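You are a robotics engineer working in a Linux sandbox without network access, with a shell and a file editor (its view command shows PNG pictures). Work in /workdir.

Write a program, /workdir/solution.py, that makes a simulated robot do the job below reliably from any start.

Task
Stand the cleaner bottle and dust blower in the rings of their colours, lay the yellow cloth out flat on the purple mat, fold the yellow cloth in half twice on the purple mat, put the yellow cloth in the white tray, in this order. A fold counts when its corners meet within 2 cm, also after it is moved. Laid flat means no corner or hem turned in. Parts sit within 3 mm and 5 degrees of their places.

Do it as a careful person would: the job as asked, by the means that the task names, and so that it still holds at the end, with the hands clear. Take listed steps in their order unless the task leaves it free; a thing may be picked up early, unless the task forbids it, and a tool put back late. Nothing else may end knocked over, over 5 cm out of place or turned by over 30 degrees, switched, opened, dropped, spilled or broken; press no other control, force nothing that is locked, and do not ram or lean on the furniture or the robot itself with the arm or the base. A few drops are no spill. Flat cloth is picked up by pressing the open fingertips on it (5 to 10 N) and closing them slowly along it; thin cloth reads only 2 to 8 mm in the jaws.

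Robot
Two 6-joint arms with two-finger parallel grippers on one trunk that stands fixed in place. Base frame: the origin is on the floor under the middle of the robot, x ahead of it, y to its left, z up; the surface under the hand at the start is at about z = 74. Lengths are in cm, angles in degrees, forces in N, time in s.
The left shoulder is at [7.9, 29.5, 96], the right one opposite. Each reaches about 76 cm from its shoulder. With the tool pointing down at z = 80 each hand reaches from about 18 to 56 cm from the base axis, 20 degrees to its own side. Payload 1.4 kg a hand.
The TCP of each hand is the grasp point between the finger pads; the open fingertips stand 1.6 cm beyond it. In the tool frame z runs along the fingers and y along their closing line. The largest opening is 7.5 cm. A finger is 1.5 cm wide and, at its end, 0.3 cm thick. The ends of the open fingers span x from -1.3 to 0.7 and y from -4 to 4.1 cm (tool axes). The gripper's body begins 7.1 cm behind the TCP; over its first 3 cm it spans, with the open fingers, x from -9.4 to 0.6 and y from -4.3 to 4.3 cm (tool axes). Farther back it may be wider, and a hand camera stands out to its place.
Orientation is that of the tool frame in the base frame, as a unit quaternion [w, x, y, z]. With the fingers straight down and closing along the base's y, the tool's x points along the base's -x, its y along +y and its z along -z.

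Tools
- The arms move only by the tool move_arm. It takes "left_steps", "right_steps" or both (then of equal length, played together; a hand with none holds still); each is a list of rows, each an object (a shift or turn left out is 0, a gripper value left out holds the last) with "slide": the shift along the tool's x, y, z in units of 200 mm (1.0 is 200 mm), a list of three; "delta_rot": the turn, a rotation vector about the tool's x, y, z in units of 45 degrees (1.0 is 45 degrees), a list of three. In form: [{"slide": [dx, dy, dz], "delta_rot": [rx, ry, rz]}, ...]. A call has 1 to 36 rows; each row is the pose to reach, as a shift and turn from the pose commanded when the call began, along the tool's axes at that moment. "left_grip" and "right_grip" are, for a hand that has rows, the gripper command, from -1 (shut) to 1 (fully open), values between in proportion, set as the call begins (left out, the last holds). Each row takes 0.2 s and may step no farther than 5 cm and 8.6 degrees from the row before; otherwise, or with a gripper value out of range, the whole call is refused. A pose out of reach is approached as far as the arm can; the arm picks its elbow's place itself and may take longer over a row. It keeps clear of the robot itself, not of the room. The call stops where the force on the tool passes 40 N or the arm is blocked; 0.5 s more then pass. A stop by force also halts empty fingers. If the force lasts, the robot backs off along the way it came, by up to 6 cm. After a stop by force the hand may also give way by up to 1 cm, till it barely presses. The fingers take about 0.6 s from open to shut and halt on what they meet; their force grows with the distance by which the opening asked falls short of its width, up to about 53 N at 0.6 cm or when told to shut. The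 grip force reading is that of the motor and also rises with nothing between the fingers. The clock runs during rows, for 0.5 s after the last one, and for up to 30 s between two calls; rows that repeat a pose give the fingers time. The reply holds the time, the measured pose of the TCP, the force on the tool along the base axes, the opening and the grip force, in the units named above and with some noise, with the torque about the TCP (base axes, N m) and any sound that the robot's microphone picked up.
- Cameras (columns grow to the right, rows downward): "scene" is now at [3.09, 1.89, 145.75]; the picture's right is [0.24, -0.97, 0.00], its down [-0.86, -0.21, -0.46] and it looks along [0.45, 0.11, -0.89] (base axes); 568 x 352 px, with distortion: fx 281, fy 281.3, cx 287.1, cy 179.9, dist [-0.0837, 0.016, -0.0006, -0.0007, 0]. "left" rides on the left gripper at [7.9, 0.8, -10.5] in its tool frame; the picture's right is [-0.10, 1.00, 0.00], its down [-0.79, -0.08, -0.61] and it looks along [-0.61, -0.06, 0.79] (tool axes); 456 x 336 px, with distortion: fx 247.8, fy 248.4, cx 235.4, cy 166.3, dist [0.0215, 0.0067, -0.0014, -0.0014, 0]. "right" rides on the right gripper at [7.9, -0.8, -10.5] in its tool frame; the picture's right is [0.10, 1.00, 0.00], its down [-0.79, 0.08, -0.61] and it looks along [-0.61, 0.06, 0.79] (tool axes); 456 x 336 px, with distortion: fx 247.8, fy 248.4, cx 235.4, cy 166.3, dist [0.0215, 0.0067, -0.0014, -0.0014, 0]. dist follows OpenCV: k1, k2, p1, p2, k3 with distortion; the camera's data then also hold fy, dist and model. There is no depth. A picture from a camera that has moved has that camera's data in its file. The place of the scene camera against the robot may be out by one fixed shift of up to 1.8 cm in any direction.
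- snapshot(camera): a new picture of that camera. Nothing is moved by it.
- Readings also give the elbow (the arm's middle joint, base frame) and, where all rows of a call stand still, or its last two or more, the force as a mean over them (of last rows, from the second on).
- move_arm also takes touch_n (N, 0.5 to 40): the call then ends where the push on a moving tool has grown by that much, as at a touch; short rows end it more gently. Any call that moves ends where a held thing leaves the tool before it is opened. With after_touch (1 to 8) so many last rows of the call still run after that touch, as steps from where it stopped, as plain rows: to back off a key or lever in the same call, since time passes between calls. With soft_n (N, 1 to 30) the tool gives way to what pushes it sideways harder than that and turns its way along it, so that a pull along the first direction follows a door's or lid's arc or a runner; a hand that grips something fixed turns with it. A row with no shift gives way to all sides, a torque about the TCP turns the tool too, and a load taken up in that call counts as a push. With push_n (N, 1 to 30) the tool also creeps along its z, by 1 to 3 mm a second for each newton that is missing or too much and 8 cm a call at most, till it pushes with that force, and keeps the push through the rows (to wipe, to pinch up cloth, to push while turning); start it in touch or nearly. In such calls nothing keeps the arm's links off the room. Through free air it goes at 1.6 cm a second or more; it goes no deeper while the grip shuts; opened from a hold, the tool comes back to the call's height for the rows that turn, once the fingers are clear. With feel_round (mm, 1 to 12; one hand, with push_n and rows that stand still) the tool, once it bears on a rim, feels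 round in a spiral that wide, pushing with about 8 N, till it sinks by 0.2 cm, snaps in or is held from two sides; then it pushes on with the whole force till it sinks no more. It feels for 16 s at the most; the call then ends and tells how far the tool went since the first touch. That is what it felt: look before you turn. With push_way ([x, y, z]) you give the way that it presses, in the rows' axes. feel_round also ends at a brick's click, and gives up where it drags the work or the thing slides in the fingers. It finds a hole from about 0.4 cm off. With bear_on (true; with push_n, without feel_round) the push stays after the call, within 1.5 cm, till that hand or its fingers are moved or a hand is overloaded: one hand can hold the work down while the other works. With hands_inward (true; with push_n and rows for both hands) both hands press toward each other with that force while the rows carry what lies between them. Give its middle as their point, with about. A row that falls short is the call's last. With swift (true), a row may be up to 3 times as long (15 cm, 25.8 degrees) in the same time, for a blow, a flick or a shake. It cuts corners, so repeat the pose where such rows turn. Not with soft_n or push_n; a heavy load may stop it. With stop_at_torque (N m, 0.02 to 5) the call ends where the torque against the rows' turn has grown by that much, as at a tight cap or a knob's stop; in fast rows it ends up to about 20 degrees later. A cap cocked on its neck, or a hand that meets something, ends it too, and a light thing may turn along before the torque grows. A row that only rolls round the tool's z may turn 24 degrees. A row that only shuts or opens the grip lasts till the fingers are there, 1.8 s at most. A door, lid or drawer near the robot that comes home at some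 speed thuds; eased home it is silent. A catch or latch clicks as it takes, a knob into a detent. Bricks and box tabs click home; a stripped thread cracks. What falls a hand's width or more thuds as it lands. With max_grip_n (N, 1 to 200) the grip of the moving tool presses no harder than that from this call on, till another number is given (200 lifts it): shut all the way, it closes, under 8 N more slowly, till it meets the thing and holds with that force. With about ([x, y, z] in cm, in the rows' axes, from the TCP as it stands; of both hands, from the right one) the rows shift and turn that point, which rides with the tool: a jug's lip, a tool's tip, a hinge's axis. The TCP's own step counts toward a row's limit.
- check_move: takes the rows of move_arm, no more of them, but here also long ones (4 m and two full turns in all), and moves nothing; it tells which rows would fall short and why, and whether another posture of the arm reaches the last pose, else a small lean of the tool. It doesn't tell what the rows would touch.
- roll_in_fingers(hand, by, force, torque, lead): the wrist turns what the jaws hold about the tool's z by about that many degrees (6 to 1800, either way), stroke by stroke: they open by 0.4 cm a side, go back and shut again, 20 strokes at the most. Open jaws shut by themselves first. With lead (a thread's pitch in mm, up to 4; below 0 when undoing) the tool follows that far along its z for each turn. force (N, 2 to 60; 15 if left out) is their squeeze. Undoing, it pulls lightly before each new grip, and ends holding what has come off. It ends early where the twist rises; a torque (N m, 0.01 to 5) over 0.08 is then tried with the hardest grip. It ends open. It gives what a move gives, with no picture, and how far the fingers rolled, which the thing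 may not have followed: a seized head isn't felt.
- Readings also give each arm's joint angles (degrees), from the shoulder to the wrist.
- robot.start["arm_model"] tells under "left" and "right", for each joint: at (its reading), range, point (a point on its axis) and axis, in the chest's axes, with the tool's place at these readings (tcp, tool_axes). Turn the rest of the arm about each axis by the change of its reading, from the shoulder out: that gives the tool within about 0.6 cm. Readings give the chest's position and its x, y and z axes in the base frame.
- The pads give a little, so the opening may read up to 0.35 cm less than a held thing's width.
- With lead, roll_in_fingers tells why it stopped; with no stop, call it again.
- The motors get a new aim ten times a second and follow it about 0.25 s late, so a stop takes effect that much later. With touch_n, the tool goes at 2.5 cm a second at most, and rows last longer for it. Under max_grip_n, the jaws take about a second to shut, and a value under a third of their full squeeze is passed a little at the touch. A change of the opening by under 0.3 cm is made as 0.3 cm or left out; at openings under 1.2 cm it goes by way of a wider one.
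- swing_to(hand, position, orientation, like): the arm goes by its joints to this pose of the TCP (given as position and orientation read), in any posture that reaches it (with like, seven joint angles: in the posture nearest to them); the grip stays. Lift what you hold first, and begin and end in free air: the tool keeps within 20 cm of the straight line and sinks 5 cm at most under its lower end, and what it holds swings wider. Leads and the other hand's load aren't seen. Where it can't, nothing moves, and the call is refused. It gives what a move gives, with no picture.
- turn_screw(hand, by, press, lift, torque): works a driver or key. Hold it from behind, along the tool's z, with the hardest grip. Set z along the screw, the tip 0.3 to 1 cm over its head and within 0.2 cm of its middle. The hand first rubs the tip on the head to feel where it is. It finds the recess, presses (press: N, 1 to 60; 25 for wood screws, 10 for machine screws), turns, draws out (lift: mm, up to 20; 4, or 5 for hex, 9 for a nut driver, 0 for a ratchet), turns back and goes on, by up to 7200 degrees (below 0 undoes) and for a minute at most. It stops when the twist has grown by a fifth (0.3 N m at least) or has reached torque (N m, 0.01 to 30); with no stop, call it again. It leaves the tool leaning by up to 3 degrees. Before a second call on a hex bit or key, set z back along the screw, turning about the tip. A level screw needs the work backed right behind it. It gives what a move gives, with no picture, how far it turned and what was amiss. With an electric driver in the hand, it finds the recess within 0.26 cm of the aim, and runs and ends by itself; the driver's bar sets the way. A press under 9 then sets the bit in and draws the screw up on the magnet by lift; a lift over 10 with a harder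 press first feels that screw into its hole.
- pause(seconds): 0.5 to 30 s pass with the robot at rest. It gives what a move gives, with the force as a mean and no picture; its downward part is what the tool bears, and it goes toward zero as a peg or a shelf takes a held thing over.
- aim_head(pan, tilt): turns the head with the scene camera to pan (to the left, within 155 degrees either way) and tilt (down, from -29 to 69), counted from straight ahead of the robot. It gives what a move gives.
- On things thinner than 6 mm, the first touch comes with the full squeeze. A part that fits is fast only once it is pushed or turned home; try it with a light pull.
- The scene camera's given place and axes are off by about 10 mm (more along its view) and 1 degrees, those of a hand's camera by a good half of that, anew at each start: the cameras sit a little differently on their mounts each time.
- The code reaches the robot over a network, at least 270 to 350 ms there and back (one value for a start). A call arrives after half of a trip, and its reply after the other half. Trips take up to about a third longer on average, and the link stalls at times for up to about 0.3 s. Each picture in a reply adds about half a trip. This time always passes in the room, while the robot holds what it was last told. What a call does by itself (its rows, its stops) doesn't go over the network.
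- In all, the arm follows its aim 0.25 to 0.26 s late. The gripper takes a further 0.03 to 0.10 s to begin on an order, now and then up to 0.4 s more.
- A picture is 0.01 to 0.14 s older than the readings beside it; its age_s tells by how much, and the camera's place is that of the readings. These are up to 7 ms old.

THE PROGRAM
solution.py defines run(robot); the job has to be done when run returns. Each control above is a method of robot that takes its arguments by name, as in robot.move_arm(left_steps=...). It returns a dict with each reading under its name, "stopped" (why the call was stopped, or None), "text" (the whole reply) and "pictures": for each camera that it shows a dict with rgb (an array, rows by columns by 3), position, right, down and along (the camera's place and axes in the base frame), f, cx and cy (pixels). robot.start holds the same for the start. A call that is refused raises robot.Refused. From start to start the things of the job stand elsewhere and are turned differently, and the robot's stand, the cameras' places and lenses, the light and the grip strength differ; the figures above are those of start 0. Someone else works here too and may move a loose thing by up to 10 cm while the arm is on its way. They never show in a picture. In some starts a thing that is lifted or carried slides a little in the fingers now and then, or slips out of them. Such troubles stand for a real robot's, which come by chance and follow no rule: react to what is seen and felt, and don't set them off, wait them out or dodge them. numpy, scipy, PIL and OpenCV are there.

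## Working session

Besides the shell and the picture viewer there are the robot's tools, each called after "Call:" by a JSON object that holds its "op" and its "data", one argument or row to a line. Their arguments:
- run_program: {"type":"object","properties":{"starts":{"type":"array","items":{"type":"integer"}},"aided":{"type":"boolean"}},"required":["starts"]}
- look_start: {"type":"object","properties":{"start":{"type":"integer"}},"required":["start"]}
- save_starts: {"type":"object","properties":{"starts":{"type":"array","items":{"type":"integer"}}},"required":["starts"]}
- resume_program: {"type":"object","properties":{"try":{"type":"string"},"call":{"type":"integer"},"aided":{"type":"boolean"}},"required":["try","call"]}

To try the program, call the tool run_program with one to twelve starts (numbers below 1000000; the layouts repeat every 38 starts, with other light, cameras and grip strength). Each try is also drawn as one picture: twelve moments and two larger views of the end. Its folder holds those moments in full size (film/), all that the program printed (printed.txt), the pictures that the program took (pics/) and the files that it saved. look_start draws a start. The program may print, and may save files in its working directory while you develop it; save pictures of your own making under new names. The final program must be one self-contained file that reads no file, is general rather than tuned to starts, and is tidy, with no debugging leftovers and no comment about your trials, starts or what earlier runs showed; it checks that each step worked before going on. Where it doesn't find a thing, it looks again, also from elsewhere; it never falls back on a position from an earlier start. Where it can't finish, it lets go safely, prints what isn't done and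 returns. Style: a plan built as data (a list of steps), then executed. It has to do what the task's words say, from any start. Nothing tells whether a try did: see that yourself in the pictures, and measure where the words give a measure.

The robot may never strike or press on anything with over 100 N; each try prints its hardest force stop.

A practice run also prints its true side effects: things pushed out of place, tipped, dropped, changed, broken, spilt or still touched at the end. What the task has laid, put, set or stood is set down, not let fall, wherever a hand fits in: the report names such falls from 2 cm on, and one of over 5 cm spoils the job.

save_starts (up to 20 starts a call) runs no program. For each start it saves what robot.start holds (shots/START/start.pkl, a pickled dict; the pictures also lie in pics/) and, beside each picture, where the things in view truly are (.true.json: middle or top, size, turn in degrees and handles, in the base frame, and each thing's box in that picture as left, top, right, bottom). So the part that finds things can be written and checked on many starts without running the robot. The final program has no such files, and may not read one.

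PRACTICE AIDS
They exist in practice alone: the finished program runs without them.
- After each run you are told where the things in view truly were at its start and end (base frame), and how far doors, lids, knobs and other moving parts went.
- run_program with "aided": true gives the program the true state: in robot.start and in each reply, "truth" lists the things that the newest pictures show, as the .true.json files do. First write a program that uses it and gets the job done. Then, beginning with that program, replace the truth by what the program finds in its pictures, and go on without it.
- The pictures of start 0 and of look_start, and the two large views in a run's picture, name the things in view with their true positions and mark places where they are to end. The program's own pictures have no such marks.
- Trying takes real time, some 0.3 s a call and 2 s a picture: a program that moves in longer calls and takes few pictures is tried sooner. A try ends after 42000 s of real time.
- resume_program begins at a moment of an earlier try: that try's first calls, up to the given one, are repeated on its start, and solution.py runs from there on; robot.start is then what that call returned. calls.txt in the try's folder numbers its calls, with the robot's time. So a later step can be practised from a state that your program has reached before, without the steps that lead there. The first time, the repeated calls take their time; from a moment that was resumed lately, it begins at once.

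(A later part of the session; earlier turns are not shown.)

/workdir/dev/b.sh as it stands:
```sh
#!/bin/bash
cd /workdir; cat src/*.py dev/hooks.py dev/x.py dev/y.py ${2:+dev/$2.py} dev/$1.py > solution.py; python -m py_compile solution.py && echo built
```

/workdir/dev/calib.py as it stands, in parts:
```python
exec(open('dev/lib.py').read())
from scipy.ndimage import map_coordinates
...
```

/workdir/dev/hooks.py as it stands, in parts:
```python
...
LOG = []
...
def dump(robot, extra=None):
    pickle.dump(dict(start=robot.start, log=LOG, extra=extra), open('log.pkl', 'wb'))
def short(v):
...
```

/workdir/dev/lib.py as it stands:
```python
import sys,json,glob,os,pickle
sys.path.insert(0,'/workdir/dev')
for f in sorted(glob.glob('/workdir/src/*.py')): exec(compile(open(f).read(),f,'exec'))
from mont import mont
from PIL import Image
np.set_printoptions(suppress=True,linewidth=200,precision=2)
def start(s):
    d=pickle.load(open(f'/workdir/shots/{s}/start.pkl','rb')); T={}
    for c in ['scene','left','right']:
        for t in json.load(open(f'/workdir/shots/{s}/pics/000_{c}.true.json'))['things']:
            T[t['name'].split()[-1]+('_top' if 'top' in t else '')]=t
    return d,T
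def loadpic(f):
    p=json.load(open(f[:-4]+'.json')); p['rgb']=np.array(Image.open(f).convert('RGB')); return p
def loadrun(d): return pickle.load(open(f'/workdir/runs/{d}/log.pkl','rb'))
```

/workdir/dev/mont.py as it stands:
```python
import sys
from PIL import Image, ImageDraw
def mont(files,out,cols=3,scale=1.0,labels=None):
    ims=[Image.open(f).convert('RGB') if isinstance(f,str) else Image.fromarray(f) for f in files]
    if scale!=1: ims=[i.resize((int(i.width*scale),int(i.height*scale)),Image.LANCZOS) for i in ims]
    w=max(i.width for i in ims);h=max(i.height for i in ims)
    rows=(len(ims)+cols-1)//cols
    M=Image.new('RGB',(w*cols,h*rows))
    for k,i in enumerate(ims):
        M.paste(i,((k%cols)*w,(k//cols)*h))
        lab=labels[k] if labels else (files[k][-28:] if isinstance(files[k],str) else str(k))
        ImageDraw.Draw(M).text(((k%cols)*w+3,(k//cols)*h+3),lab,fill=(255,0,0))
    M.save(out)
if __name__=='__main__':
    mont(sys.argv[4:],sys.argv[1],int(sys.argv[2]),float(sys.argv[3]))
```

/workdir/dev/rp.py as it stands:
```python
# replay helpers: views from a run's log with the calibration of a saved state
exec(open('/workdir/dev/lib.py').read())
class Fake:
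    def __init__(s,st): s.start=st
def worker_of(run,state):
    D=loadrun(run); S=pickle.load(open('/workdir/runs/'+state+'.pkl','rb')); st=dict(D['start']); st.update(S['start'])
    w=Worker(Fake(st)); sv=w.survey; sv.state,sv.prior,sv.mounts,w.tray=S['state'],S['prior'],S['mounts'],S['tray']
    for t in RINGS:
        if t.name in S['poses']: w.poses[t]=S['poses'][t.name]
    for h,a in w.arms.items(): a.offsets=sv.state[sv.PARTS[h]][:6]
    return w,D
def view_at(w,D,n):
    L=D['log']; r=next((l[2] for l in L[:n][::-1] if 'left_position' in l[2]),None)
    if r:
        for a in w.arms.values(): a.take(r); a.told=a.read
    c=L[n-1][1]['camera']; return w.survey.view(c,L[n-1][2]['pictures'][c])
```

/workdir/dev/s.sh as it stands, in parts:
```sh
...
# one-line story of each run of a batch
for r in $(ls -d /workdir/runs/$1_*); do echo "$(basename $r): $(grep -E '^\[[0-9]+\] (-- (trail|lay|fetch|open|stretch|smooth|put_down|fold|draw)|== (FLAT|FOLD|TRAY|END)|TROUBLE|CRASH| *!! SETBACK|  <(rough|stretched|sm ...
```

```bash
cd /workdir && python - <<'EOF'
p='dev/hooks.py'; s=open(p).read()
s=s.replace('''    pickle.dump(dict(start=robot.start, log=LOG, extra=extra), open('log.pkl', 'wb'))''','''    os.makedirs('img', exist_ok=True)
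    for n, l in enumerate(LOG):
        for c, pic in l[2].get('pictures', {}).items():
            name = 'img/%d%s.png' % (n + 1, c); cv2.imwrite(name, np.asarray(pic['rgb'])[..., ::-1]); pic['rgb'] = name
    pickle.dump(dict(start=robot.start, log=LOG, extra=extra), open('log.pkl', 'wb'))''')
open(p,'w').write(s)
p='dev/lib.py'; s=open(p).read()
s=s.replace('''def loadrun(d): return pickle.load(open(f'/workdir/runs/{d}/log.pkl','rb'))''','''def loadrun(d):
    D=pickle.load(open(f'/workdir/runs/{d}/log.pkl','rb'))
    for l in D['log']:
        for pic in l[2].get('pictures',{}).values():
            if isinstance(pic['rgb'],str): pic['rgb']=cv2.imread(f'/workdir/runs/{d}/'+pic['rgb'])[...,::-1].copy()
    return D''')
open(p,'w').write(s)
EOF
for s in 0 16 18 20; do echo "--- s$s"; sed -n '/== FLAT/,$p' runs/120_start$s/dbg.txt | grep -vE 'saved|<|^\[[0-9]+\] -- ' | sed -E 's/ang \[[^]]*\] tipsides \[[^]]*\] //' | cut -c1-175; done
```

```text
--- s0
[240] == FLAT t=511 t=511 open 1.00 top 1.0 (60.3 -15.6 0.1) (24.9 -12.2 0.5) (28.0 22.9 0.3) (63.4 19.8 1.0) sides [35.5 35.3 35.5 35.5]
[241]    lying flat sides [35.4 35.7 35.  35.7] ragged 0.5 blunt [0.3 0.3 0.3 0.2] mid [44.3 -0. ] yaw -4
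[249]    pinched left [45.5 16.3] yaw -95 lean 8 gap 0.22 right [ 43.2 -16.3] yaw 85 lean 8 gap 0.23
[250]    held left gap 0.22 +[37.8 15.6] -[37.7 16.5] right gap 0.23 +[15.8 37.3] -[16.3 37.9]
[257]    lying folded sides [18.  36.1 17.9 35.7] ragged 0.3 blunt [0.4 0.  0.2 0.4] mid [41.3  0.1] yaw 49
[257] == rough1 max 1.62  L 1.62 (-1.6 -0.3 0.2) R 0.87 (-0.5 0.3 0.6)
[259]    misses L 1.40 R 1.54
[266]    slide right [54. -4.] by [1.2 1.3] left [35. 12.] by [1.1 1.2]
[273]    lying folded sides [17.7 36.2 17.8 36. ] ragged 0.5 blunt [0.8 0.  0.4 0.4] mid [41.9  0.8] yaw 47
[273] == rough1 max 1.22  L 1.04 (-0.8 -0.6 0.3) R 1.22 (1.1 -0.0 0.6)
[275]    misses L 0.80 R -0.40
[281]    slide right [55. -4.] by [-0.4 -0.5] left [36. 13.] by [0.7 0.8]
[293]    lying folded sides [17.7 36.2 17.7 36. ] ragged 0.5 blunt [0.8 0.2 0.3 0.3] mid [42.   0.8] yaw 46
[293] == rough1 max 1.22  L 0.73 (-0.3 -0.5 0.5) R 1.22 (1.1 -0.0 0.6)
[295]    misses L 0.50 R -0.45
[301]    slide right [55. -4.] by [-0.5 -0.5] left [36. 13.] by [0.5 0.5]
[313]    lying folded sides [17.6 36.2 17.8 36.1] ragged 0.5 blunt [0.8 0.3 0.3 0.4] mid [42.   0.9] yaw 46
[313] == rough1 max 1.17  L 0.62 (0.0 -0.4 0.5) R 1.17 (1.0 0.1 0.6)
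[315]    misses L 0.25 R -0.40
[317]    lying folded sides [17.6 36.2 17.8 36. ] ragged 0.5 blunt [0.8 0.3 0.3 0.4] mid [42.   0.9] yaw 46
[317] == FOLD1 max 1.17  L 0.62 (0.0 -0.4 0.5) R 1.17 (1.0 0.1 0.6)
[318]    lying folded sides [17.6 36.2 17.8 36. ] ragged 0.5 blunt [0.8 0.3 0.3 0.4] mid [42.   0.9] yaw 46
[325]    layers right gap 0.56
[332]    layers left gap 0.43
[333]    held left gap 0.43 +[23.  23.1] -[22.9 22.2] right gap 0.55 +[16.2 16.2] -[16.3 16.2]
[340]    lying folded twice sides [18.  17.5 17.9 18.2] ragged 0.4 blunt [0.2 0.2 0.6 0.4] mid [47.6 -2.7] yaw 146
[340] == FOLD2 max 1.69 (0.0 0.1 1.1) (0.1 -0.7 0.7) (0.2 -0.3 0.5) (-0.3 0.8 0.1)
[341]    lying folded twice sides [18.  17.6 18.  18.2] ragged 0.4 blunt [0.2 0.2 0.6 0.4] mid [47.6 -2.7] yaw 146
[346]    slide left [40.  2.] by [ 2.7 -1.9]
[349]    scooped gap 0.25 tips in 3.3 h 0.9
[349]    margin left -0.9 at [35.85 27.88 79.04]
[352]    margin left -0.5 at [35.96 54.04 77.84]
[356] == TRAY True max 2.24 (1.2 0.4 1.5) (-0.7 -0.6 1.2) (-0.6 -0.5 1.0) (0.1 0.6 0.5) t=766
[356] == END t=766
--- s16
[242] == FLAT t=518 t=518 open 0.99 top 0.9 (60.9 -18.5 0.2) (64.8 16.5 0.1) (29.6 20.4 0.2) (26.0 -14.7 0.9) sides [35.2 35.4 35.3 35.1]
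[243]    lying flat sides [35.1 35.7 35.4 35.8] ragged 0.8 blunt [0.6 0.4 0.4 0.3] mid [45.   0.6] yaw -7
[251]    pinched left [46.9 16.8] yaw -96 lean 8 gap 0.20 right [ 43.1 -15.7] yaw 84 lean 8 gap 0.20
[252]    held left gap 0.20 +[38.  16.8] -[15.1 37.1] right gap 0.20 +[16.  37.7] -[37.8 16.2]
[259]    lying folded sides [17.5 35.5 18.6 37.3] ragged 1.6 blunt [0.5 0.2 0.1 2.4] mid [41.4  4.2] yaw 53
[259] == rough1 max 2.57  L 2.57 (-2.0 -1.4 0.9) R 1.98 (-0.3 1.9 0.6)
[261]    misses L -1.65 R 0.75
[269]    slide right [49. -6.] by [0.6 0.8] left [29. 10.] by [-1.1 -1.5]
[273]    margin left 0.2 at [28.13  8.58 75.51]
[276]    lying folded sides [17.6 35.6 17.8 36.7] ragged 1.1 blunt [0.4 0.1 0.1 1.7] mid [41.4  4. ] yaw 53
[276] == rough1 max 1.79  L 1.45 (-0.9 -1.0 0.6) R 1.79 (0.4 1.7 0.5)
[278]    misses L -0.50 R 0.00
[285]    slide left [29.  9.] by [-0.4 -0.6]
[292]    lying folded sides [17.7 35.5 17.7 36.4] ragged 0.9 blunt [0.4 0.2 0.1 1.3] mid [41.4  3.9] yaw 54
[292] == rough1 max 1.71  L 0.93 (-0.6 -0.7 0.2) R 1.71 (0.4 1.6 0.5)
[294]    misses L -0.50 R 0.05
[301]    slide left [29.  9.] by [-0.4 -0.6]
[309]    lying folded sides [17.7 35.6 17.6 36.1] ragged 0.6 blunt [0.4 0.2 0.  0.9] mid [41.5  3.8] yaw 54
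[309] == rough1 max 1.69  L 0.54 (-0.3 -0.5 0.0) R 1.69 (0.4 1.5 0.6)
[311]    misses L -0.55 R 0.10
[313]    lying folded sides [17.7 35.6 17.7 36.1] ragged 0.6 blunt [0.4 0.2 0.  0.9] mid [41.5  3.8] yaw 54
[313] == FOLD1 max 1.69  L 0.54 (-0.3 -0.5 0.0) R 1.69 (0.4 1.5 0.6)
[314]    lying folded sides [17.7 35.6 17.7 36.1] ragged 0.6 blunt [0.4 0.2 0.  0.9] mid [41.5  3.8] yaw 54
[321]    layers right gap 0.26
[328]    layers left gap 0.2
[329]    held left gap 0.20 +[22.8 22.6] -[22.6 21.3] right gap 0.26 +[16.1 16.2] -[16.5 15.2]
[336]    lying folded twice sides [17.6 17.8 18.4 19.1] ragged 0.8 blunt [1.1 0.2 1.1 0.4] mid [47.4  1.5] yaw 139
[336] == FOLD2 max 2.05 (-0.3 0.5 1.6) (-0.8 -0.5 0.5) (0.2 -0.4 0.1) (0.9 0.5 0.1)
[337]    lying folded twice sides [17.6 17.8 18.4 19.1] ragged 0.8 blunt [1.1 0.2 1.1 0.3] mid [47.4  1.5] yaw 139
[342]    slide left [40.  7.] by [ 2.5 -2.1]
[345]    scooped gap 0.33 tips in 3.3 h 0.7
[345]    margin left -0.9 at [31.4  22.89 79.05]
[348]    margin left -1.1 at [30.75 49.12 77.85]
[352] == TRAY True max 2.20 (0.6 0.9 1.9) (-0.7 0.5 0.9) (-0.2 -0.6 0.5) (0.3 -0.8 0.5) t=768
[352] == END t=768
--- s18
[215] == FLAT t=460 t=460 open 1.00 top 1.3 (61.5 21.9 0.1) (60.1 -13.6 0.1) (24.8 -12.5 0.1) (27.0 22.3 1.3) sides [35.5 35.3 34.9 34.5]
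[216]    lying flat sides [35.3 35.5 35.7 35.4] ragged 0.9 blunt [0.2 0.5 0.3 1.2] mid [42.9  0.8] yaw -2
[224]    pinched left [43.4 17. ] yaw -91 lean 8 gap 0.21 right [ 42.5 -15.4] yaw 89 lean 8 gap 0.24
[225]    held left gap 0.21 +[15.9 37.8] -[37.8 15. ] right gap 0.24 +[37.5 15.9] -[16.1 36.4]
[232]    lying folded sides [17.8 35.9 18.  36. ] ragged 1.0 blunt [0.5 0.1 0.4 1.3] mid [41.7  0.5] yaw 51
[232] == rough1 max 1.66  L 1.66 (0.0 -1.1 1.2) R 1.34 (1.3 0.3 0.0)
[234]    misses L 1.58 R 1.29
[241]    slide right [55. -3.] by [1.  1.2] left [35. 12.] by [1.1 1.4]
[248]    lying folded sides [17.6 35.8 18.1 36.7] ragged 0.8 blunt [1.2 0.3 0.3 0.6] mid [42.3  1. ] yaw 51
[248] == rough1 max 2.20  L 2.20 (1.3 -1.4 1.1) R 0.75 (0.3 -0.7 0.2)
[250]    misses L 0.30 R -0.15
[252]    lying folded sides [17.6 35.8 18.1 36.7] ragged 0.8 blunt [1.2 0.3 0.3 0.6] mid [42.3  1. ] yaw 51
[252] == FOLD1 max 2.20  L 2.20 (1.3 -1.4 1.1) R 0.75 (0.3 -0.7 0.2)
[253]    lying folded sides [17.6 35.9 18.1 36.7] ragged 0.8 blunt [1.2 0.3 0.3 0.6] mid [42.3  1. ] yaw 51
[260]    layers right gap 0.39
[267]    layers left gap 0.51
[268]    held left gap 0.51 +[22.9 21.1] -[22.6 22.4] right gap 0.39 +[16.6 15. ] -[16.  16.1]
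[275]    lying folded twice sides [16.7 17.7 18.  17.9] ragged 0.7 blunt [0.3 1.  1.1 0.8] mid [47.4 -2.8] yaw 145
[275] == FOLD2 max 3.18 (0.6 -0.6 0.8) (-0.4 -0.7 0.6) (-1.1 -0.6 0.1) (1.0 1.8 0.1)
[276]    lying folded twice sides [16.7 17.7 18.  17.9] ragged 0.7 blunt [0.3 1.  1.1 0.8] mid [47.4 -2.8] yaw 144
[281]    slide left [40.  2.] by [ 2.7 -1.9]
[284]    scooped gap 0.18 tips in 3.1 h 1.0
[284]    margin left -0.9 at [35.72 27.9  78.98]
[287]    margin left -0.5 at [35.68 54.29 77.78]
[291] == TRAY True max 2.55 (-0.0 -0.4 2.9) (0.2 -0.1 2.8) (-0.4 0.1 2.7) (0.2 0.4 0.5) t=644
[291] == END t=644
--- s20
[216] == FLAT t=456 t=456 open 1.00 top 0.5 (62.8 -17.9 0.1) (61.5 17.3 0.1) (25.9 16.3 0.1) (27.1 -19.4 0.1) sides [35.2 35.6 35.7 35.7]
[217]    lying flat sides [35.  35.3 35.5 35.8] ragged 0.8 blunt [0.4 0.1 0.4 0.4] mid [44.  -0.8] yaw 2
[225]    pinched left [43.4 15.4] yaw -88 lean 8 gap 0.22 right [ 44.5 -17.1] yaw 92 lean 8 gap 0.20
[226]    held left gap 0.22 +[37.9 16.3] -[13.9 36.8] right gap 0.20 +[16.4 37.8] -[37.7 15.9]
[233]    lying folded sides [18.1 35.6 17.5 36.2] ragged 0.4 blunt [0.7 0.2 0.4 0.7] mid [41.9  5. ] yaw 49
[233] == rough1 max 1.01  L 0.66 (-0.1 0.6 0.3) R 1.01 (-0.7 0.7 0.1)
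[235]    misses L 0.70 R 1.87
[242]    slide right [55.  1.] by [1.4 1.6] left [36. 17.] by [0.6 0.7]
[249]    lying folded sides [17.8 35.9 17.5 35.6] ragged 0.6 blunt [0.5 0.3 0.4 0.8] mid [42.8  5.4] yaw 52
[249] == rough1 max 0.30  L 0.22 (0.2 0.1 0.1) R 0.30 (0.1 0.2 0.2)
[251]    misses L 0.25 R 0.40
[258]    slide right [56.  2.] by [0.4 0.5] left [35. 17.] by [0.3 0.4]
[266]    lying folded sides [17.9 35.9 17.7 35.8] ragged 0.6 blunt [0.6 0.2 0.3 0.8] mid [42.9  5.3] yaw 52
[266] == rough1 max 0.85  L 0.30 (-0.2 0.2 0.0) R 0.85 (-0.8 0.1 0.0)
[268]    misses L 0.00 R -0.25
[270]    lying folded sides [17.9 35.9 17.6 35.8] ragged 0.6 blunt [0.6 0.3 0.2 0.8] mid [42.9  5.3] yaw 52
[270] == FOLD1 max 0.85  L 0.30 (-0.2 0.2 0.0) R 0.85 (-0.8 0.1 0.0)
[271]    lying folded sides [17.9 35.9 17.6 35.8] ragged 0.6 blunt [0.6 0.3 0.2 0.8] mid [42.9  5.4] yaw 52
[278]    layers right gap 0.44
[285]    layers left gap 0.24
[286]    held left gap 0.24 +[22.  21.9] -[22.  21.4] right gap 0.44 +[15.9 16.1] -[16.3 16.4]
[293]    lying folded twice sides [17.1 17.8 18.1 18.4] ragged 0.6 blunt [0.5 0.8 0.8 0.6] mid [47.6  1.9] yaw 141
[293] == FOLD2 max 1.03 (0.3 -0.1 0.7) (0.1 -0.4 0.4) (-0.4 -0.0 0.1) (-0.0 0.5 0.1)
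[294]    lying folded twice sides [17.  17.8 18.2 18.4] ragged 0.5 blunt [0.5 0.8 0.8 0.6] mid [47.6  1.9] yaw 140
[299]    slide left [41.  7.] by [ 2.5 -2.1]
[302]    scooped gap 0.32 tips in 3.4 h 0.9
[302]    margin left -0.9 at [36.44 22.8  78.94]
[305]    margin left -1.0 at [36.27 48.91 77.74]
[309] == TRAY True max 1.15 (0.3 -0.4 1.1) (-0.1 -0.5 0.8) (-0.3 0.3 0.6) (0.1 0.6 0.5) t=665
[309] == END t=665
```

```bash
cd /workdir && python dev/tv.py x.72 c7 mark w23 120_start0 120_start16 120_start18 flat folded hem_misses folded_twice in_compartment
```

```text
(no output)
```

View /workdir/view/a.png

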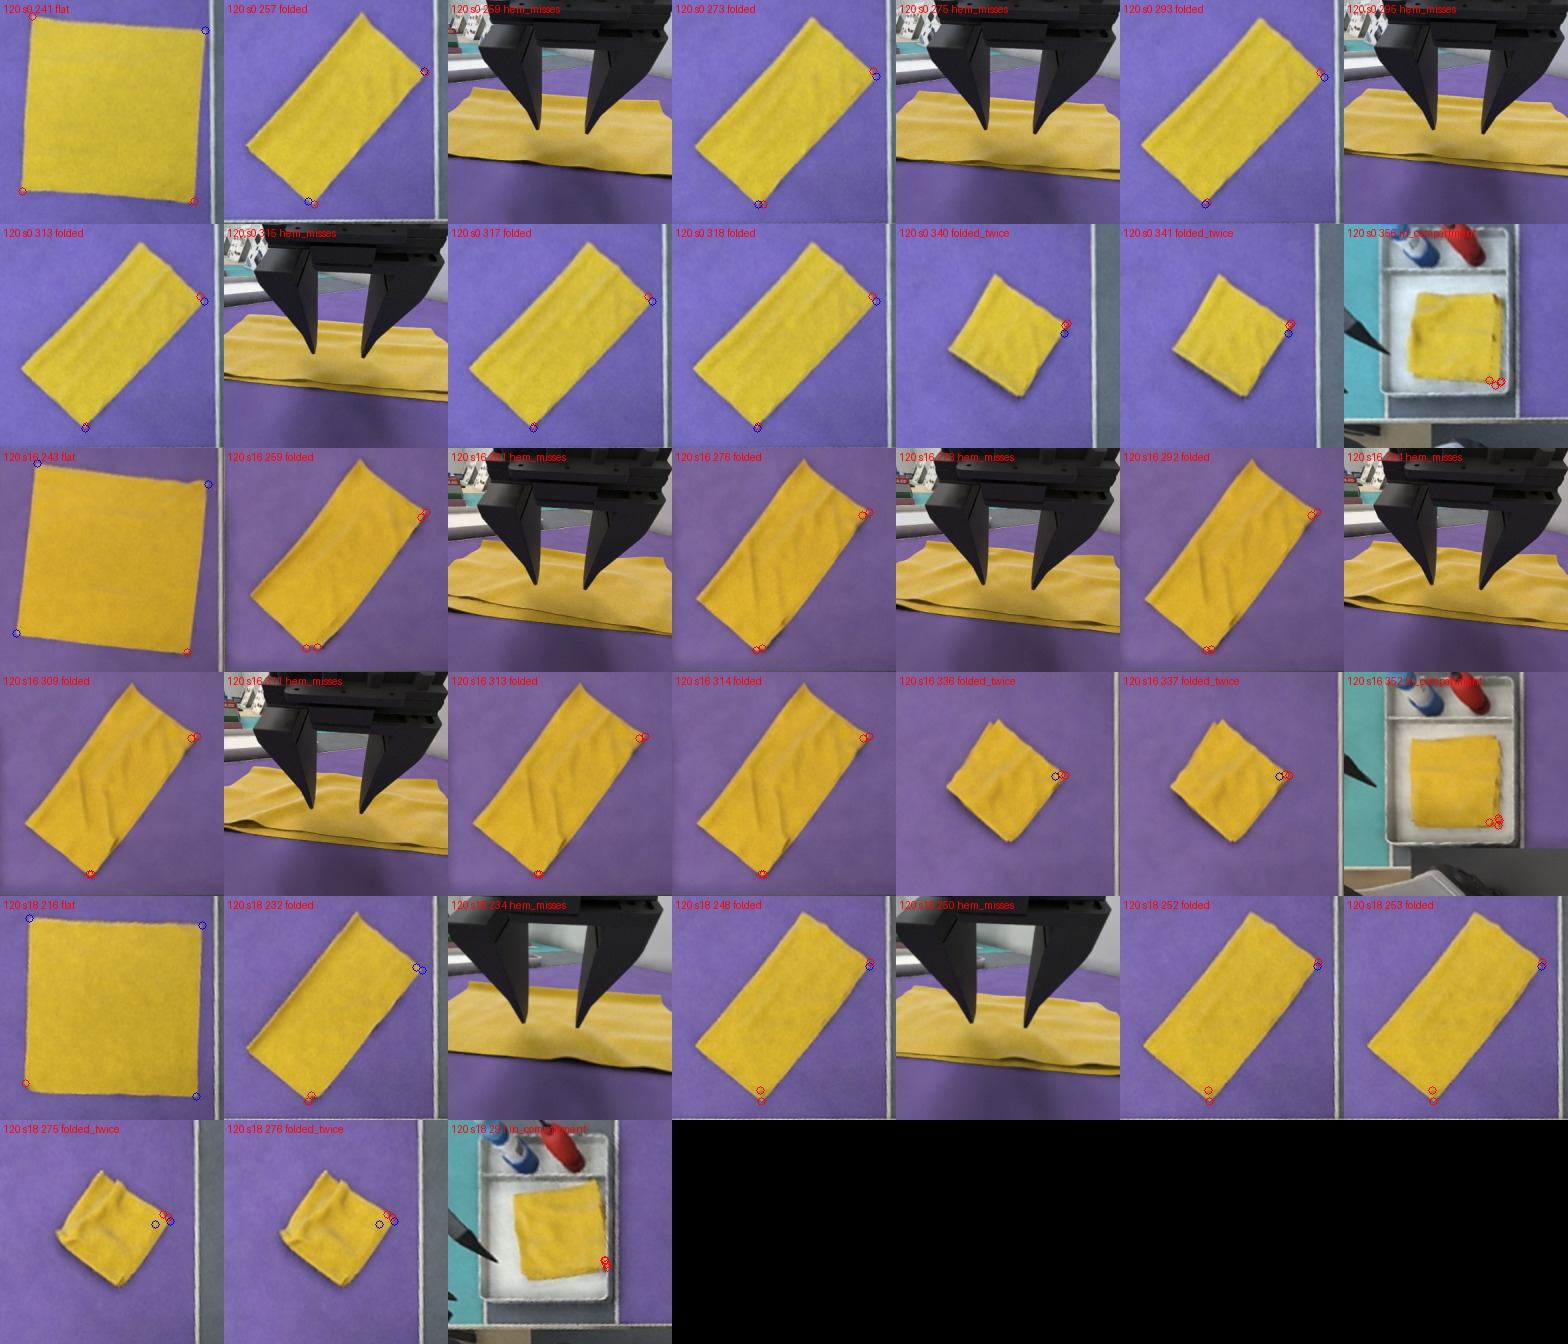

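```bash
cd /workdir && for s in 4 6 10 11 15 19 22; do echo "--- s$s"; grep -E '== (FLAT|rough1|FOLD|TRAY)|misses|layers |held |scooped|SETBACK.*(edge|lying)|STOPPED|REACH|folded twice' runs/120_start$s/dbg.txt | sed -E 's/ang \[[^]]*\] tipsides \[[^]]*\] //; s/t=[0-9]+ //g; s/sides \[[^]]*\]$//' | cut -c1-140 | uniq -f1; done
```

```text
--- s4
[212] == FLAT open 0.98 top 1.4 (60.7 -14.2 1.0) (25.6 -14.5 0.9) (25.2 20.8 0.3) (60.5 20.9 0.1) 
[222]    held left gap 0.27 +[38.  15.8] -[36.6 12.7] right gap 0.20 +[16.  37.6] -[16.  37.3]
[229] == rough1 max 2.19  L 2.19 (0.1 2.2 0.0) R 1.57 (-0.3 1.1 1.1)
[231]    misses L 0.70 R 0.05
[244] == rough1 max 2.19  L 2.19 (0.3 2.2 0.0) R 1.57 (-0.3 1.1 1.1)
[246]    misses L 0.45 R 0.15
[259] == rough1 max 2.36  L 2.36 (0.6 2.3 0.0) R 1.68 (0.0 1.1 1.3)
[261]    misses L 0.15 R 0.10
[263] == FOLD1 max 2.36  L 2.36 (0.6 2.3 0.0) R 1.68 (0.0 1.1 1.3)
[271]    layers right gap 0.2
[278]    layers left gap 0.75
[279]    held left gap 0.75 +[21.8 20.8] -[23.1 21.4] right gap 0.20 +[16.4 15.3] -[17.9 15. ]
[286]    lying folded twice sides [21.5 18.  15.7 22.3] ragged 3.3 blunt [1.7 1.8 0.2 0.4] mid [49.4 -1.4] yaw 140
[286] == FOLD2 max 18.82 (-9.1 2.7 0.7) (-5.8 0.2 0.2) (5.2 -4.0 0.1) (9.6 1.0 0.1)
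[286]   !! SETBACK the yellow cloth does not lie folded twice on the mat lying<lying<fold_twice<g
[547] == FLAT open 1.00 top 1.2 (29.0 -13.4 0.2) (30.6 21.7 1.2) (65.8 20.4 0.7) (64.3 -14.7 0.8) 
--- s6
[375] == FLAT open 0.99 top 1.0 (59.9 18.3 0.6) (25.1 17.5 1.0) (25.4 -17.6 0.2) (60.6 -16.6 0.5) 
[385]    held left gap 0.26 +[15.6 37.5] -[15.6 37.4] right gap 0.26 +[37.3 16.1] -[35.6 13. ]
[392] == rough1 max 1.52  L 1.52 (-0.1 -0.8 1.3) R 1.35 (-1.1 -0.7 0.3)
[394]    misses L 1.52 R 0.70
[408] == rough1 max 1.91  L 1.91 (1.3 -0.8 1.2) R 1.27 (-0.9 -0.8 0.4)
[410]    misses L -0.15 R 0.15
[412] == FOLD1 max 1.91  L 1.91 (1.3 -0.8 1.2) R 1.27 (-0.9 -0.8 0.4)
[420]    layers right gap 0.26
[427]    layers left gap 0.19
[428]    held left gap 0.19 +[23.  21.6] -[22.7 22.3] right gap 0.22 +[16.9 15.4] -[15.8 15. ]
[435]    lying folded twice sides [17.4 17.6 18.3 17.9] ragged 0.6 blunt [0.5 0.8 0.7 0.6] mid [47.9 -3.2] yaw 149
[435] == FOLD2 max 2.82 (-0.5 -0.3 2.6) (-0.7 0.9 2.0) (0.9 0.9 1.1) (0.3 -1.5 0.8)
[436]    lying folded twice sides [17.4 17.6 18.3 17.9] ragged 0.5 blunt [0.5 0.8 0.7 0.6] mid [47.9 -3.2] yaw 150
[444]    scooped gap 0.35 tips in 3.3 h 0.8
[451] == TRAY True max 2.44 (0.2 0.6 2.0) (-0.4 -0.8 1.9) (0.6 1.2 1.2) (-0.4 -1.0 0.5) t=1111
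--- s10
[177] == FLAT open 0.98 top 1.9 (59.8 -17.0 1.9) (59.8 16.9 1.6) (24.8 17.5 0.1) (25.3 -17.9 0.1) 
[187]    held left gap 0.22 +[36.8 14.1] -[14.1 37. ] right gap 0.22 +[15.4 36.2] -[37.3 16.6]
[194] == rough1 max 2.11  L 2.11 (2.1 0.3 0.0) R 0.92 (0.8 0.4 0.0)
[196]    misses L 1.01 R 1.68
[210] == rough1 max 2.62  L 2.62 (2.2 1.4 0.0) R 1.53 (-1.2 1.0 0.0)
[212]    misses L 2.05 R -0.20
[231] == rough1 max 1.03  L 0.81 (-0.3 -0.8 0.1) R 1.03 (0.9 -0.4 0.3)
[233]    misses L 0.35 R -0.30
[235] == FOLD1 max 1.03  L 0.81 (-0.3 -0.8 0.1) R 1.03 (0.9 -0.4 0.3)
[243]    layers right gap 0.3
[245]   !! SETBACK the yellow cloth is not where it was seen edge_offset<edge_near<pinch_layers<g
[276]    STOPPED stopped in row 2 (right hand): the held thing left the tool; the commanded pose is now the measured one
[377] == FLAT open 0.98 top 1.3 (27.4 -17.3 1.3) (61.5 -15.6 1.3) (60.0 19.1 0.1) (24.9 17.7 0.1) 
[387]    held left gap 0.24 +[36.9 15.7] -[37.7 16.1] right gap 0.24 +[14.8 37.3] -[16.7 37.9]
[394] == rough1 max 1.68  L 1.07 (1.1 -0.0 0.1) R 1.68 (-1.1 0.2 1.3)
[396]    misses L 1.51 R 1.20
[410] == rough1 max 1.32  L 0.45 (0.2 0.4 0.0) R 1.32 (0.1 -0.2 1.3)
[412]    misses L 0.35 R 0.40
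[427] == rough1 max 1.57  L 0.54 (0.0 -0.5 0.2) R 1.57 (0.7 -0.2 1.4)
[429]    misses L 0.30 R 0.05
[431] == FOLD1 max 1.57  L 0.54 (0.0 -0.5 0.2) R 1.57 (0.7 -0.2 1.4)
[439]    layers right gap 0.46
[441]   !! SETBACK the yellow cloth is not where it was seen edge_offset<edge_near<pinch_layers<g
--- s11
[52]    STOPPED stopped in row 4 (left hand): the held thing left the tool; the commanded pose is now the measured one
[197]    STOPPED stopped in row 2 (right hand): the held thing left the tool; the commanded pose is now the measured one
[330] == FLAT open 1.00 top 1.5 (61.1 18.9 0.4) (61.6 -16.5 0.7) (26.5 -16.9 0.7) (26.0 17.9 1.5) 
[340]    held left gap 0.25 +[12.5 36.6] -[37.8 15.9] right gap 0.22 +[37. 16.] -[16.2 36.8]
[347] == rough1 max 2.42  L 2.42 (-1.8 -1.0 1.3) R 1.64 (-1.5 -0.2 0.6)
[349]    misses L 1.36 R 1.83
[363] == rough1 max 2.39  L 2.39 (-0.9 -1.8 1.2) R 1.63 (1.1 -1.0 0.6)
[365]    misses L 0.80 R -0.10
[379] == rough1 max 2.14  L 2.14 (-0.3 -1.7 1.3) R 1.79 (1.3 -1.0 0.7)
[381]    misses L 0.40 R -0.50
[399] == rough1 max 2.14  L 2.14 (-0.1 -1.7 1.3) R 1.54 (1.1 -0.9 0.6)
[401]    misses L 0.30 R -0.25
[403] == FOLD1 max 2.14  L 2.14 (-0.1 -1.7 1.3) R 1.54 (1.1 -0.9 0.6)
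[411]    layers right gap 0.25
[418]    layers left gap 0.22
[419]    held left gap 0.22 +[23. 22.] -[22.6 22.1] right gap 0.25 +[16.2 14.5] -[16.  16.9]
[426]    lying folded twice sides [17.6 18.2 17.7 18.2] ragged 1.1 blunt [0.2 1.4 0.7 1. ] mid [47.   0.7] yaw 143
[426] == FOLD2 max 5.98 (3.1 -1.5 1.0) (-1.5 -0.0 0.4) (0.1 -0.6 0.1) (-1.7 2.0 0.1)
[427]    lying folded twice sides [17.6 18.2 17.7 18.2] ragged 1.1 blunt [0.1 1.5 0.7 1. ] mid [47.   0.7] yaw 143
[435]    scooped gap 0.31 tips in 3.3 h 0.9
[442] == TRAY True max 5.37 (1.2 -2.7 1.6) (-0.9 1.0 0.8) (-0.3 -0.6 0.5) (-0.0 2.4 0.5) t=927
--- s15
[329] == FLAT open 0.99 top 0.6 (59.5 -19.2 0.6) (60.9 16.0 0.1) (25.5 16.8 0.1) (24.5 -18.4 0.1) 
[339]    held left gap 0.25 +[37.5 16.1] -[16.  37.7] right gap 0.22 +[15.4 37.3] -[37.6 16.5]
[346] == rough1 max 0.86  L 0.64 (0.6 -0.1 0.0) R 0.86 (0.8 -0.2 0.0)
[348]    misses L 1.68 R 1.68
[362] == rough1 max 0.41  L 0.41 (-0.1 -0.3 0.2) R 0.22 (-0.1 0.2 0.1)
[364]    misses L 0.50 R 0.25
[379] == rough1 max 0.62  L 0.46 (-0.2 -0.4 0.1) R 0.62 (0.6 -0.2 0.2)
[381]    misses L 0.35 R -0.30
[383] == FOLD1 max 0.62  L 0.46 (-0.2 -0.4 0.1) R 0.62 (0.6 -0.2 0.2)
[391]    layers right gap 0.21
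[398]    layers left gap 0.43
[399]    held left gap 0.43 +[22.9 22.9] -[22.4 22.1] right gap 0.21 +[16.5 16.7] -[16.1 16.5]
[406]    lying folded twice sides [18.4 17.1 16.8 20.2] ragged 2.0 blunt [2.4 0.1 0.9 0.5] mid [47.7  0.4] yaw 139
[406] == FOLD2 max 3.43 (1.8 -0.2 0.6) (0.5 -0.2 0.4) (-1.6 0.1 0.2) (-0.8 0.3 0.1)
[406]   !! SETBACK the yellow cloth does not lie folded twice on the mat lying<lying<fold_twice<g
[464]    REACH right hand row 14 (row 14: the arm can't take that pose from this posture; short by 1.0 cm and 2.0 degrees)
[555]    STOPPED stopped in row 3 (left hand): the held thing left the tool; the commanded pose is now the measured one
[582]    STOPPED stopped in row 2 (left hand): the held thing left the tool; the commanded pose is now the measured one
[774] == FLAT open 0.98 top 1.4 (27.3 -18.4 0.4) (62.7 -15.2 0.1) (59.3 19.8 0.6) (25.0 15.8 0.1) 
[784]    held left gap 0.24 +[36.2 12.2] -[37.9 15.4] right gap 0.18 +[16.1 36.9] -[15.8 36.5]
[791] == rough1 max 3.42  L 2.96 (1.8 2.3 0.0) R 3.42 (2.3 -2.5 0.3)
[793]    misses L 1.25 R -1.35
[810] == rough1 max 3.12  L 2.52 (0.7 2.4 0.0) R 3.12 (1.8 -2.6 0.2)
[812]    misses L 0.40 R -0.70
[830] == rough1 max 2.58  L 2.56 (0.8 2.4 0.0) R 2.58 (1.1 -2.3 0.2)
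[832]    misses L 0.20 R -0.25
[834] == FOLD1 max 2.58  L 2.56 (0.8 2.4 0.0) R 2.58 (1.1 -2.3 0.2)
[842]    layers right gap 0.17
[849]    layers left gap 0.2
[850]    held left gap 0.20 +[22.1 20.5] -[22.2 22.4] right gap 0.17 +[17.4 14.5] -[17.2 16.6]
[857]    lying folded twice sides [22.  17.7 18.4 25. ] ragged 2.2 blunt [3.  1.3 1.4 1.7] mid [49.3  3. ] yaw 137
[857] == FOLD2 max 15.55 (-5.8 3.0 2.1) (0.9 -2.2 0.8) (-4.7 -1.7 0.4) (9.5 0.9 0.1)
[857]   !! SETBACK the yellow cloth does not lie folded twice on the mat lying<lying<fold_twice<g
--- s19
[335] -- stretch [2, 3] NOT REACHED t=736
[354] == FLAT open 1.00 top 1.3 (24.1 21.0 0.1) (59.6 22.1 0.1) (60.5 -13.5 0.3) (25.2 -13.7 1.3) 
[364]    held left gap 0.23 +[15.1 37.6] -[16.9 37.5] right gap 0.23 +[37.1 15.8] -[37.6 16.2]
[371] == rough1 max 3.89  L 3.89 (-3.6 -1.5 0.0) R 1.48 (0.1 -0.9 1.2)
[373]    misses L 3.41 R 1.09
[386] == rough1 max 1.76  L 1.40 (-1.0 -1.0 0.0) R 1.76 (0.9 -0.2 1.5)
[388]    misses L 1.80 R 0.10
[402] == rough1 max 1.85  L 0.94 (-0.3 -0.9 0.0) R 1.85 (1.1 0.1 1.5)
[404]    misses L 0.50 R 0.00
[419] == rough1 max 1.85  L 0.86 (-0.2 -0.8 0.0) R 1.85 (1.1 0.1 1.5)
[421]    misses L 0.40 R 0.00
[423] == FOLD1 max 1.85  L 0.86 (-0.2 -0.8 0.0) R 1.85 (1.1 0.1 1.5)
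[431]    layers right gap 0.23
[438]    layers left gap 0.49
[439]    held left gap 0.49 +[22.1 22.6] -[22.1 20.8] right gap 0.23 +[15.9 16.8] -[15.8 15. ]
[446]    lying folded twice sides [17.3 17.7 17.6 18.3] ragged 0.9 blunt [0.2 1.  0.8 0.5] mid [47.4 -2.2] yaw 144
[446] == FOLD2 max 1.96 (0.4 0.4 1.8) (-0.4 -0.7 0.3) (0.0 -0.5 0.2) (-0.0 0.8 0.1)
[447]    lying folded twice sides [17.4 17.7 17.6 18.3] ragged 0.8 blunt [0.2 1.  0.9 0.5] mid [47.4 -2.2] yaw 144
[455]    scooped gap 0.53 tips in 3.3 h 1.0
[462] == TRAY True max 2.08 (1.1 0.4 2.6) (-0.4 -0.4 1.4) (-0.4 -0.3 1.3) (-0.2 0.3 1.3) t=1014
--- s22
[175] == FLAT open 0.99 top 0.8 (58.8 -16.4 0.1) (61.5 18.2 0.1) (26.1 21.7 0.1) (23.6 -13.4 0.7) 
[185]    held left gap 0.18 +[37.9 16.5] -[15.5 37.2] right gap 0.21 +[15.2 37. ] -[37.8 16.8]
[192] == rough1 max 5.10  L 4.00 (-2.5 -3.1 0.4) R 5.10 (4.0 -3.2 0.2)
[194]    misses L 0.70 R 4.80
[202]    REACH right hand row 6 (row 6: the arm can't take that pose from this posture; short by 0.4 cm and 1.0 degrees)
[203]    REACH right hand row 1 (row 1: the arm can't take that pose from this posture; short by 1.3 cm and 4.0 degrees)
[210] == rough1 max 3.54  L 3.45 (-2.3 -2.5 0.4) R 3.54 (2.6 -2.4 0.1)
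[212]    misses L -0.70 R 2.50
[226] == rough1 max 3.24  L 3.24 (-2.3 -2.3 0.4) R 3.23 (-2.4 2.2 0.1)
[228]    misses L -0.75 R 1.40
[242] == rough1 max 2.63  L 2.63 (-2.0 -1.7 0.4) R 1.92 (-0.9 1.6 0.6)
[244]    misses L -0.90 R 0.30
[257] == rough1 max 1.66  L 1.64 (-1.1 -1.2 0.3) R 1.66 (-0.6 1.5 0.5)
[259]    misses L -0.40 R 0.05
[261] == FOLD1 max 1.66  L 1.64 (-1.1 -1.2 0.3) R 1.66 (-0.6 1.5 0.5)
[269]    layers right gap 0.6
[271]   !! SETBACK the yellow cloth is not where it was seen edge_offset<edge_near<pinch_layers<g
[385] == FLAT open 0.98 top 1.1 (24.9 -14.4 0.3) (59.9 -16.5 1.1) (62.1 18.3 0.1) (26.9 20.5 0.9) 
[395]    held left gap 0.16 +[37.  15.2] -[37.6 16.3] right gap 0.21 +[15.2 37.2] -[16.3 37.5]
[402] == rough1 max 4.54  L 2.10 (-0.1 1.7 1.2) R 4.54 (-4.0 2.1 0.2)
[404]    misses L 0.70 R 4.93
[412]    REACH right hand row 5 (row 5: the arm can't take that pose from this posture; short by 0.3 cm and 1.0 degrees)
[413]    REACH right hand row 1 (row 1: the arm can't take that pose from this posture; short by 1.4 cm and 5.0 degrees)
[414]    REACH right hand row 1 (row 1: the arm can't take that pose from this posture; short by 1.3 cm and 5.0 degrees)
[420] == rough1 max 2.40  L 1.27 (0.1 0.6 1.1) R 2.40 (-1.9 1.4 0.3)
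[422]    misses L 0.76 R 1.53
[436] == rough1 max 1.88  L 1.28 (0.6 0.5 1.0) R 1.88 (-1.3 1.3 0.5)
[438]    misses L -0.15 R 1.00
[453] == rough1 max 1.10  L 1.10 (0.6 0.2 0.9) R 1.02 (-0.2 0.9 0.5)
[455]    misses L -0.20 R 0.30
[457] == FOLD1 max 1.10  L 1.10 (0.6 0.2 0.9) R 1.02 (-0.2 0.9 0.5)
[465]    layers right gap 0.26
[467]   !! SETBACK the yellow cloth is not where it was seen edge_offset<edge_near<pinch_layers<g
```

```bash
cd /workdir && python - <<'EOF'
import pickle,numpy as np
D=pickle.load(open('/workdir/runs/120_start20/log.pkl','rb'))
for i,(n,kw,r,dt) in enumerate(D['log']):
    if 218<=i<226 or 272<=i<286:
        if n=='move_arm': print(i+1,{k[:7]:v for k,v in kw.items() if k!='push_way'},r.get('left_position'),r.get('left_finger_gap'),r.get('right_position'),r.get('right_finger_gap'))
EOF
python dev/tv.py x.85 c6 mark w22 120_start20 120_start16 120_start18 120_start0 pinched edge_near
```

```text
219 {'max_gri': 200, 'right_s': 17, 'right_g': 0.19999999999999996} [43.87, 15.56, 80.08] 4.5 [44.72, -17.48, 80.4] 4.5
220 {'left_st': 2, 'right_s': 2} [44.32, 15.25, 78.31] 4.5 [44.86, -17.11, 78.43] 4.5
221 {'left_st': 3, 'right_s': 3} [44.24, 15.19, 76.85] 4.5 [44.79, -17.14, 76.56] 4.5
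222 {'push_n': 10, 'left_st': 4, 'right_s': 4} [44.24, 15.21, 75.79] 4.5 [44.77, -17.14, 75.75] 4.5
223 {'push_n': 10, 'left_st': 4, 'right_s': 4} [44.27, 15.26, 75.8] 4.5 [44.78, -17.13, 75.78] 4.5
224 {'push_n': 10, 'left_st': 8, 'left_gr': -1.0, 'right_s': 8, 'right_g': -1.0} [44.23, 15.3, 75.79] 0.4 [44.71, -17.28, 75.75] 0.48
225 {'left_st': 2, 'right_s': 2} [44.12, 15.33, 77.11] 0.22 [44.83, -17.28, 77.1] 0.2
274 {'right_s': 1} [20.34, 43.22, 100.45] 7.48 [37.24, -1.39, 78.58] 4.48
275 {'right_s': 3} [20.34, 43.22, 100.45] 7.48 [37.25, -1.31, 76.86] 4.48
276 {'push_n': 10, 'right_s': 4} [20.34, 43.22, 100.45] 7.48 [37.23, -1.28, 75.99] 4.48
277 {'push_n': 10, 'right_s': 4} [20.34, 43.22, 100.45] 7.48 [37.24, -1.27, 76.15] 4.48
278 {'push_n': 10, 'right_s': 8, 'right_g': -1.0} [20.34, 43.22, 100.45] 7.48 [37.43, -0.76, 76.1] 0.44
279 {'max_gri': 200, 'left_st': 17, 'left_gr': 0.19999999999999996} [49.42, 12.49, 79.94] 4.48 [37.44, -0.76, 76.1] 0.44
281 {'left_st': 2} [48.28, 11.5, 78.06] 4.48 [37.44, -0.76, 76.1] 0.44
282 {'left_st': 2} [48.56, 11.18, 76.78] 4.48 [37.44, -0.76, 76.1] 0.44
283 {'push_n': 10, 'left_st': 4} [48.58, 11.11, 75.57] 4.48 [37.44, -0.76, 76.1] 0.44
284 {'push_n': 10, 'left_st': 4} [48.56, 11.1, 75.47] 4.48 [37.44, -0.76, 76.1] 0.44
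285 {'push_n': 10, 'left_st': 8, 'left_gr': -1.0} [48.18, 10.73, 75.41] 0.24 [37.44, -0.76, 76.1] 0.44
```

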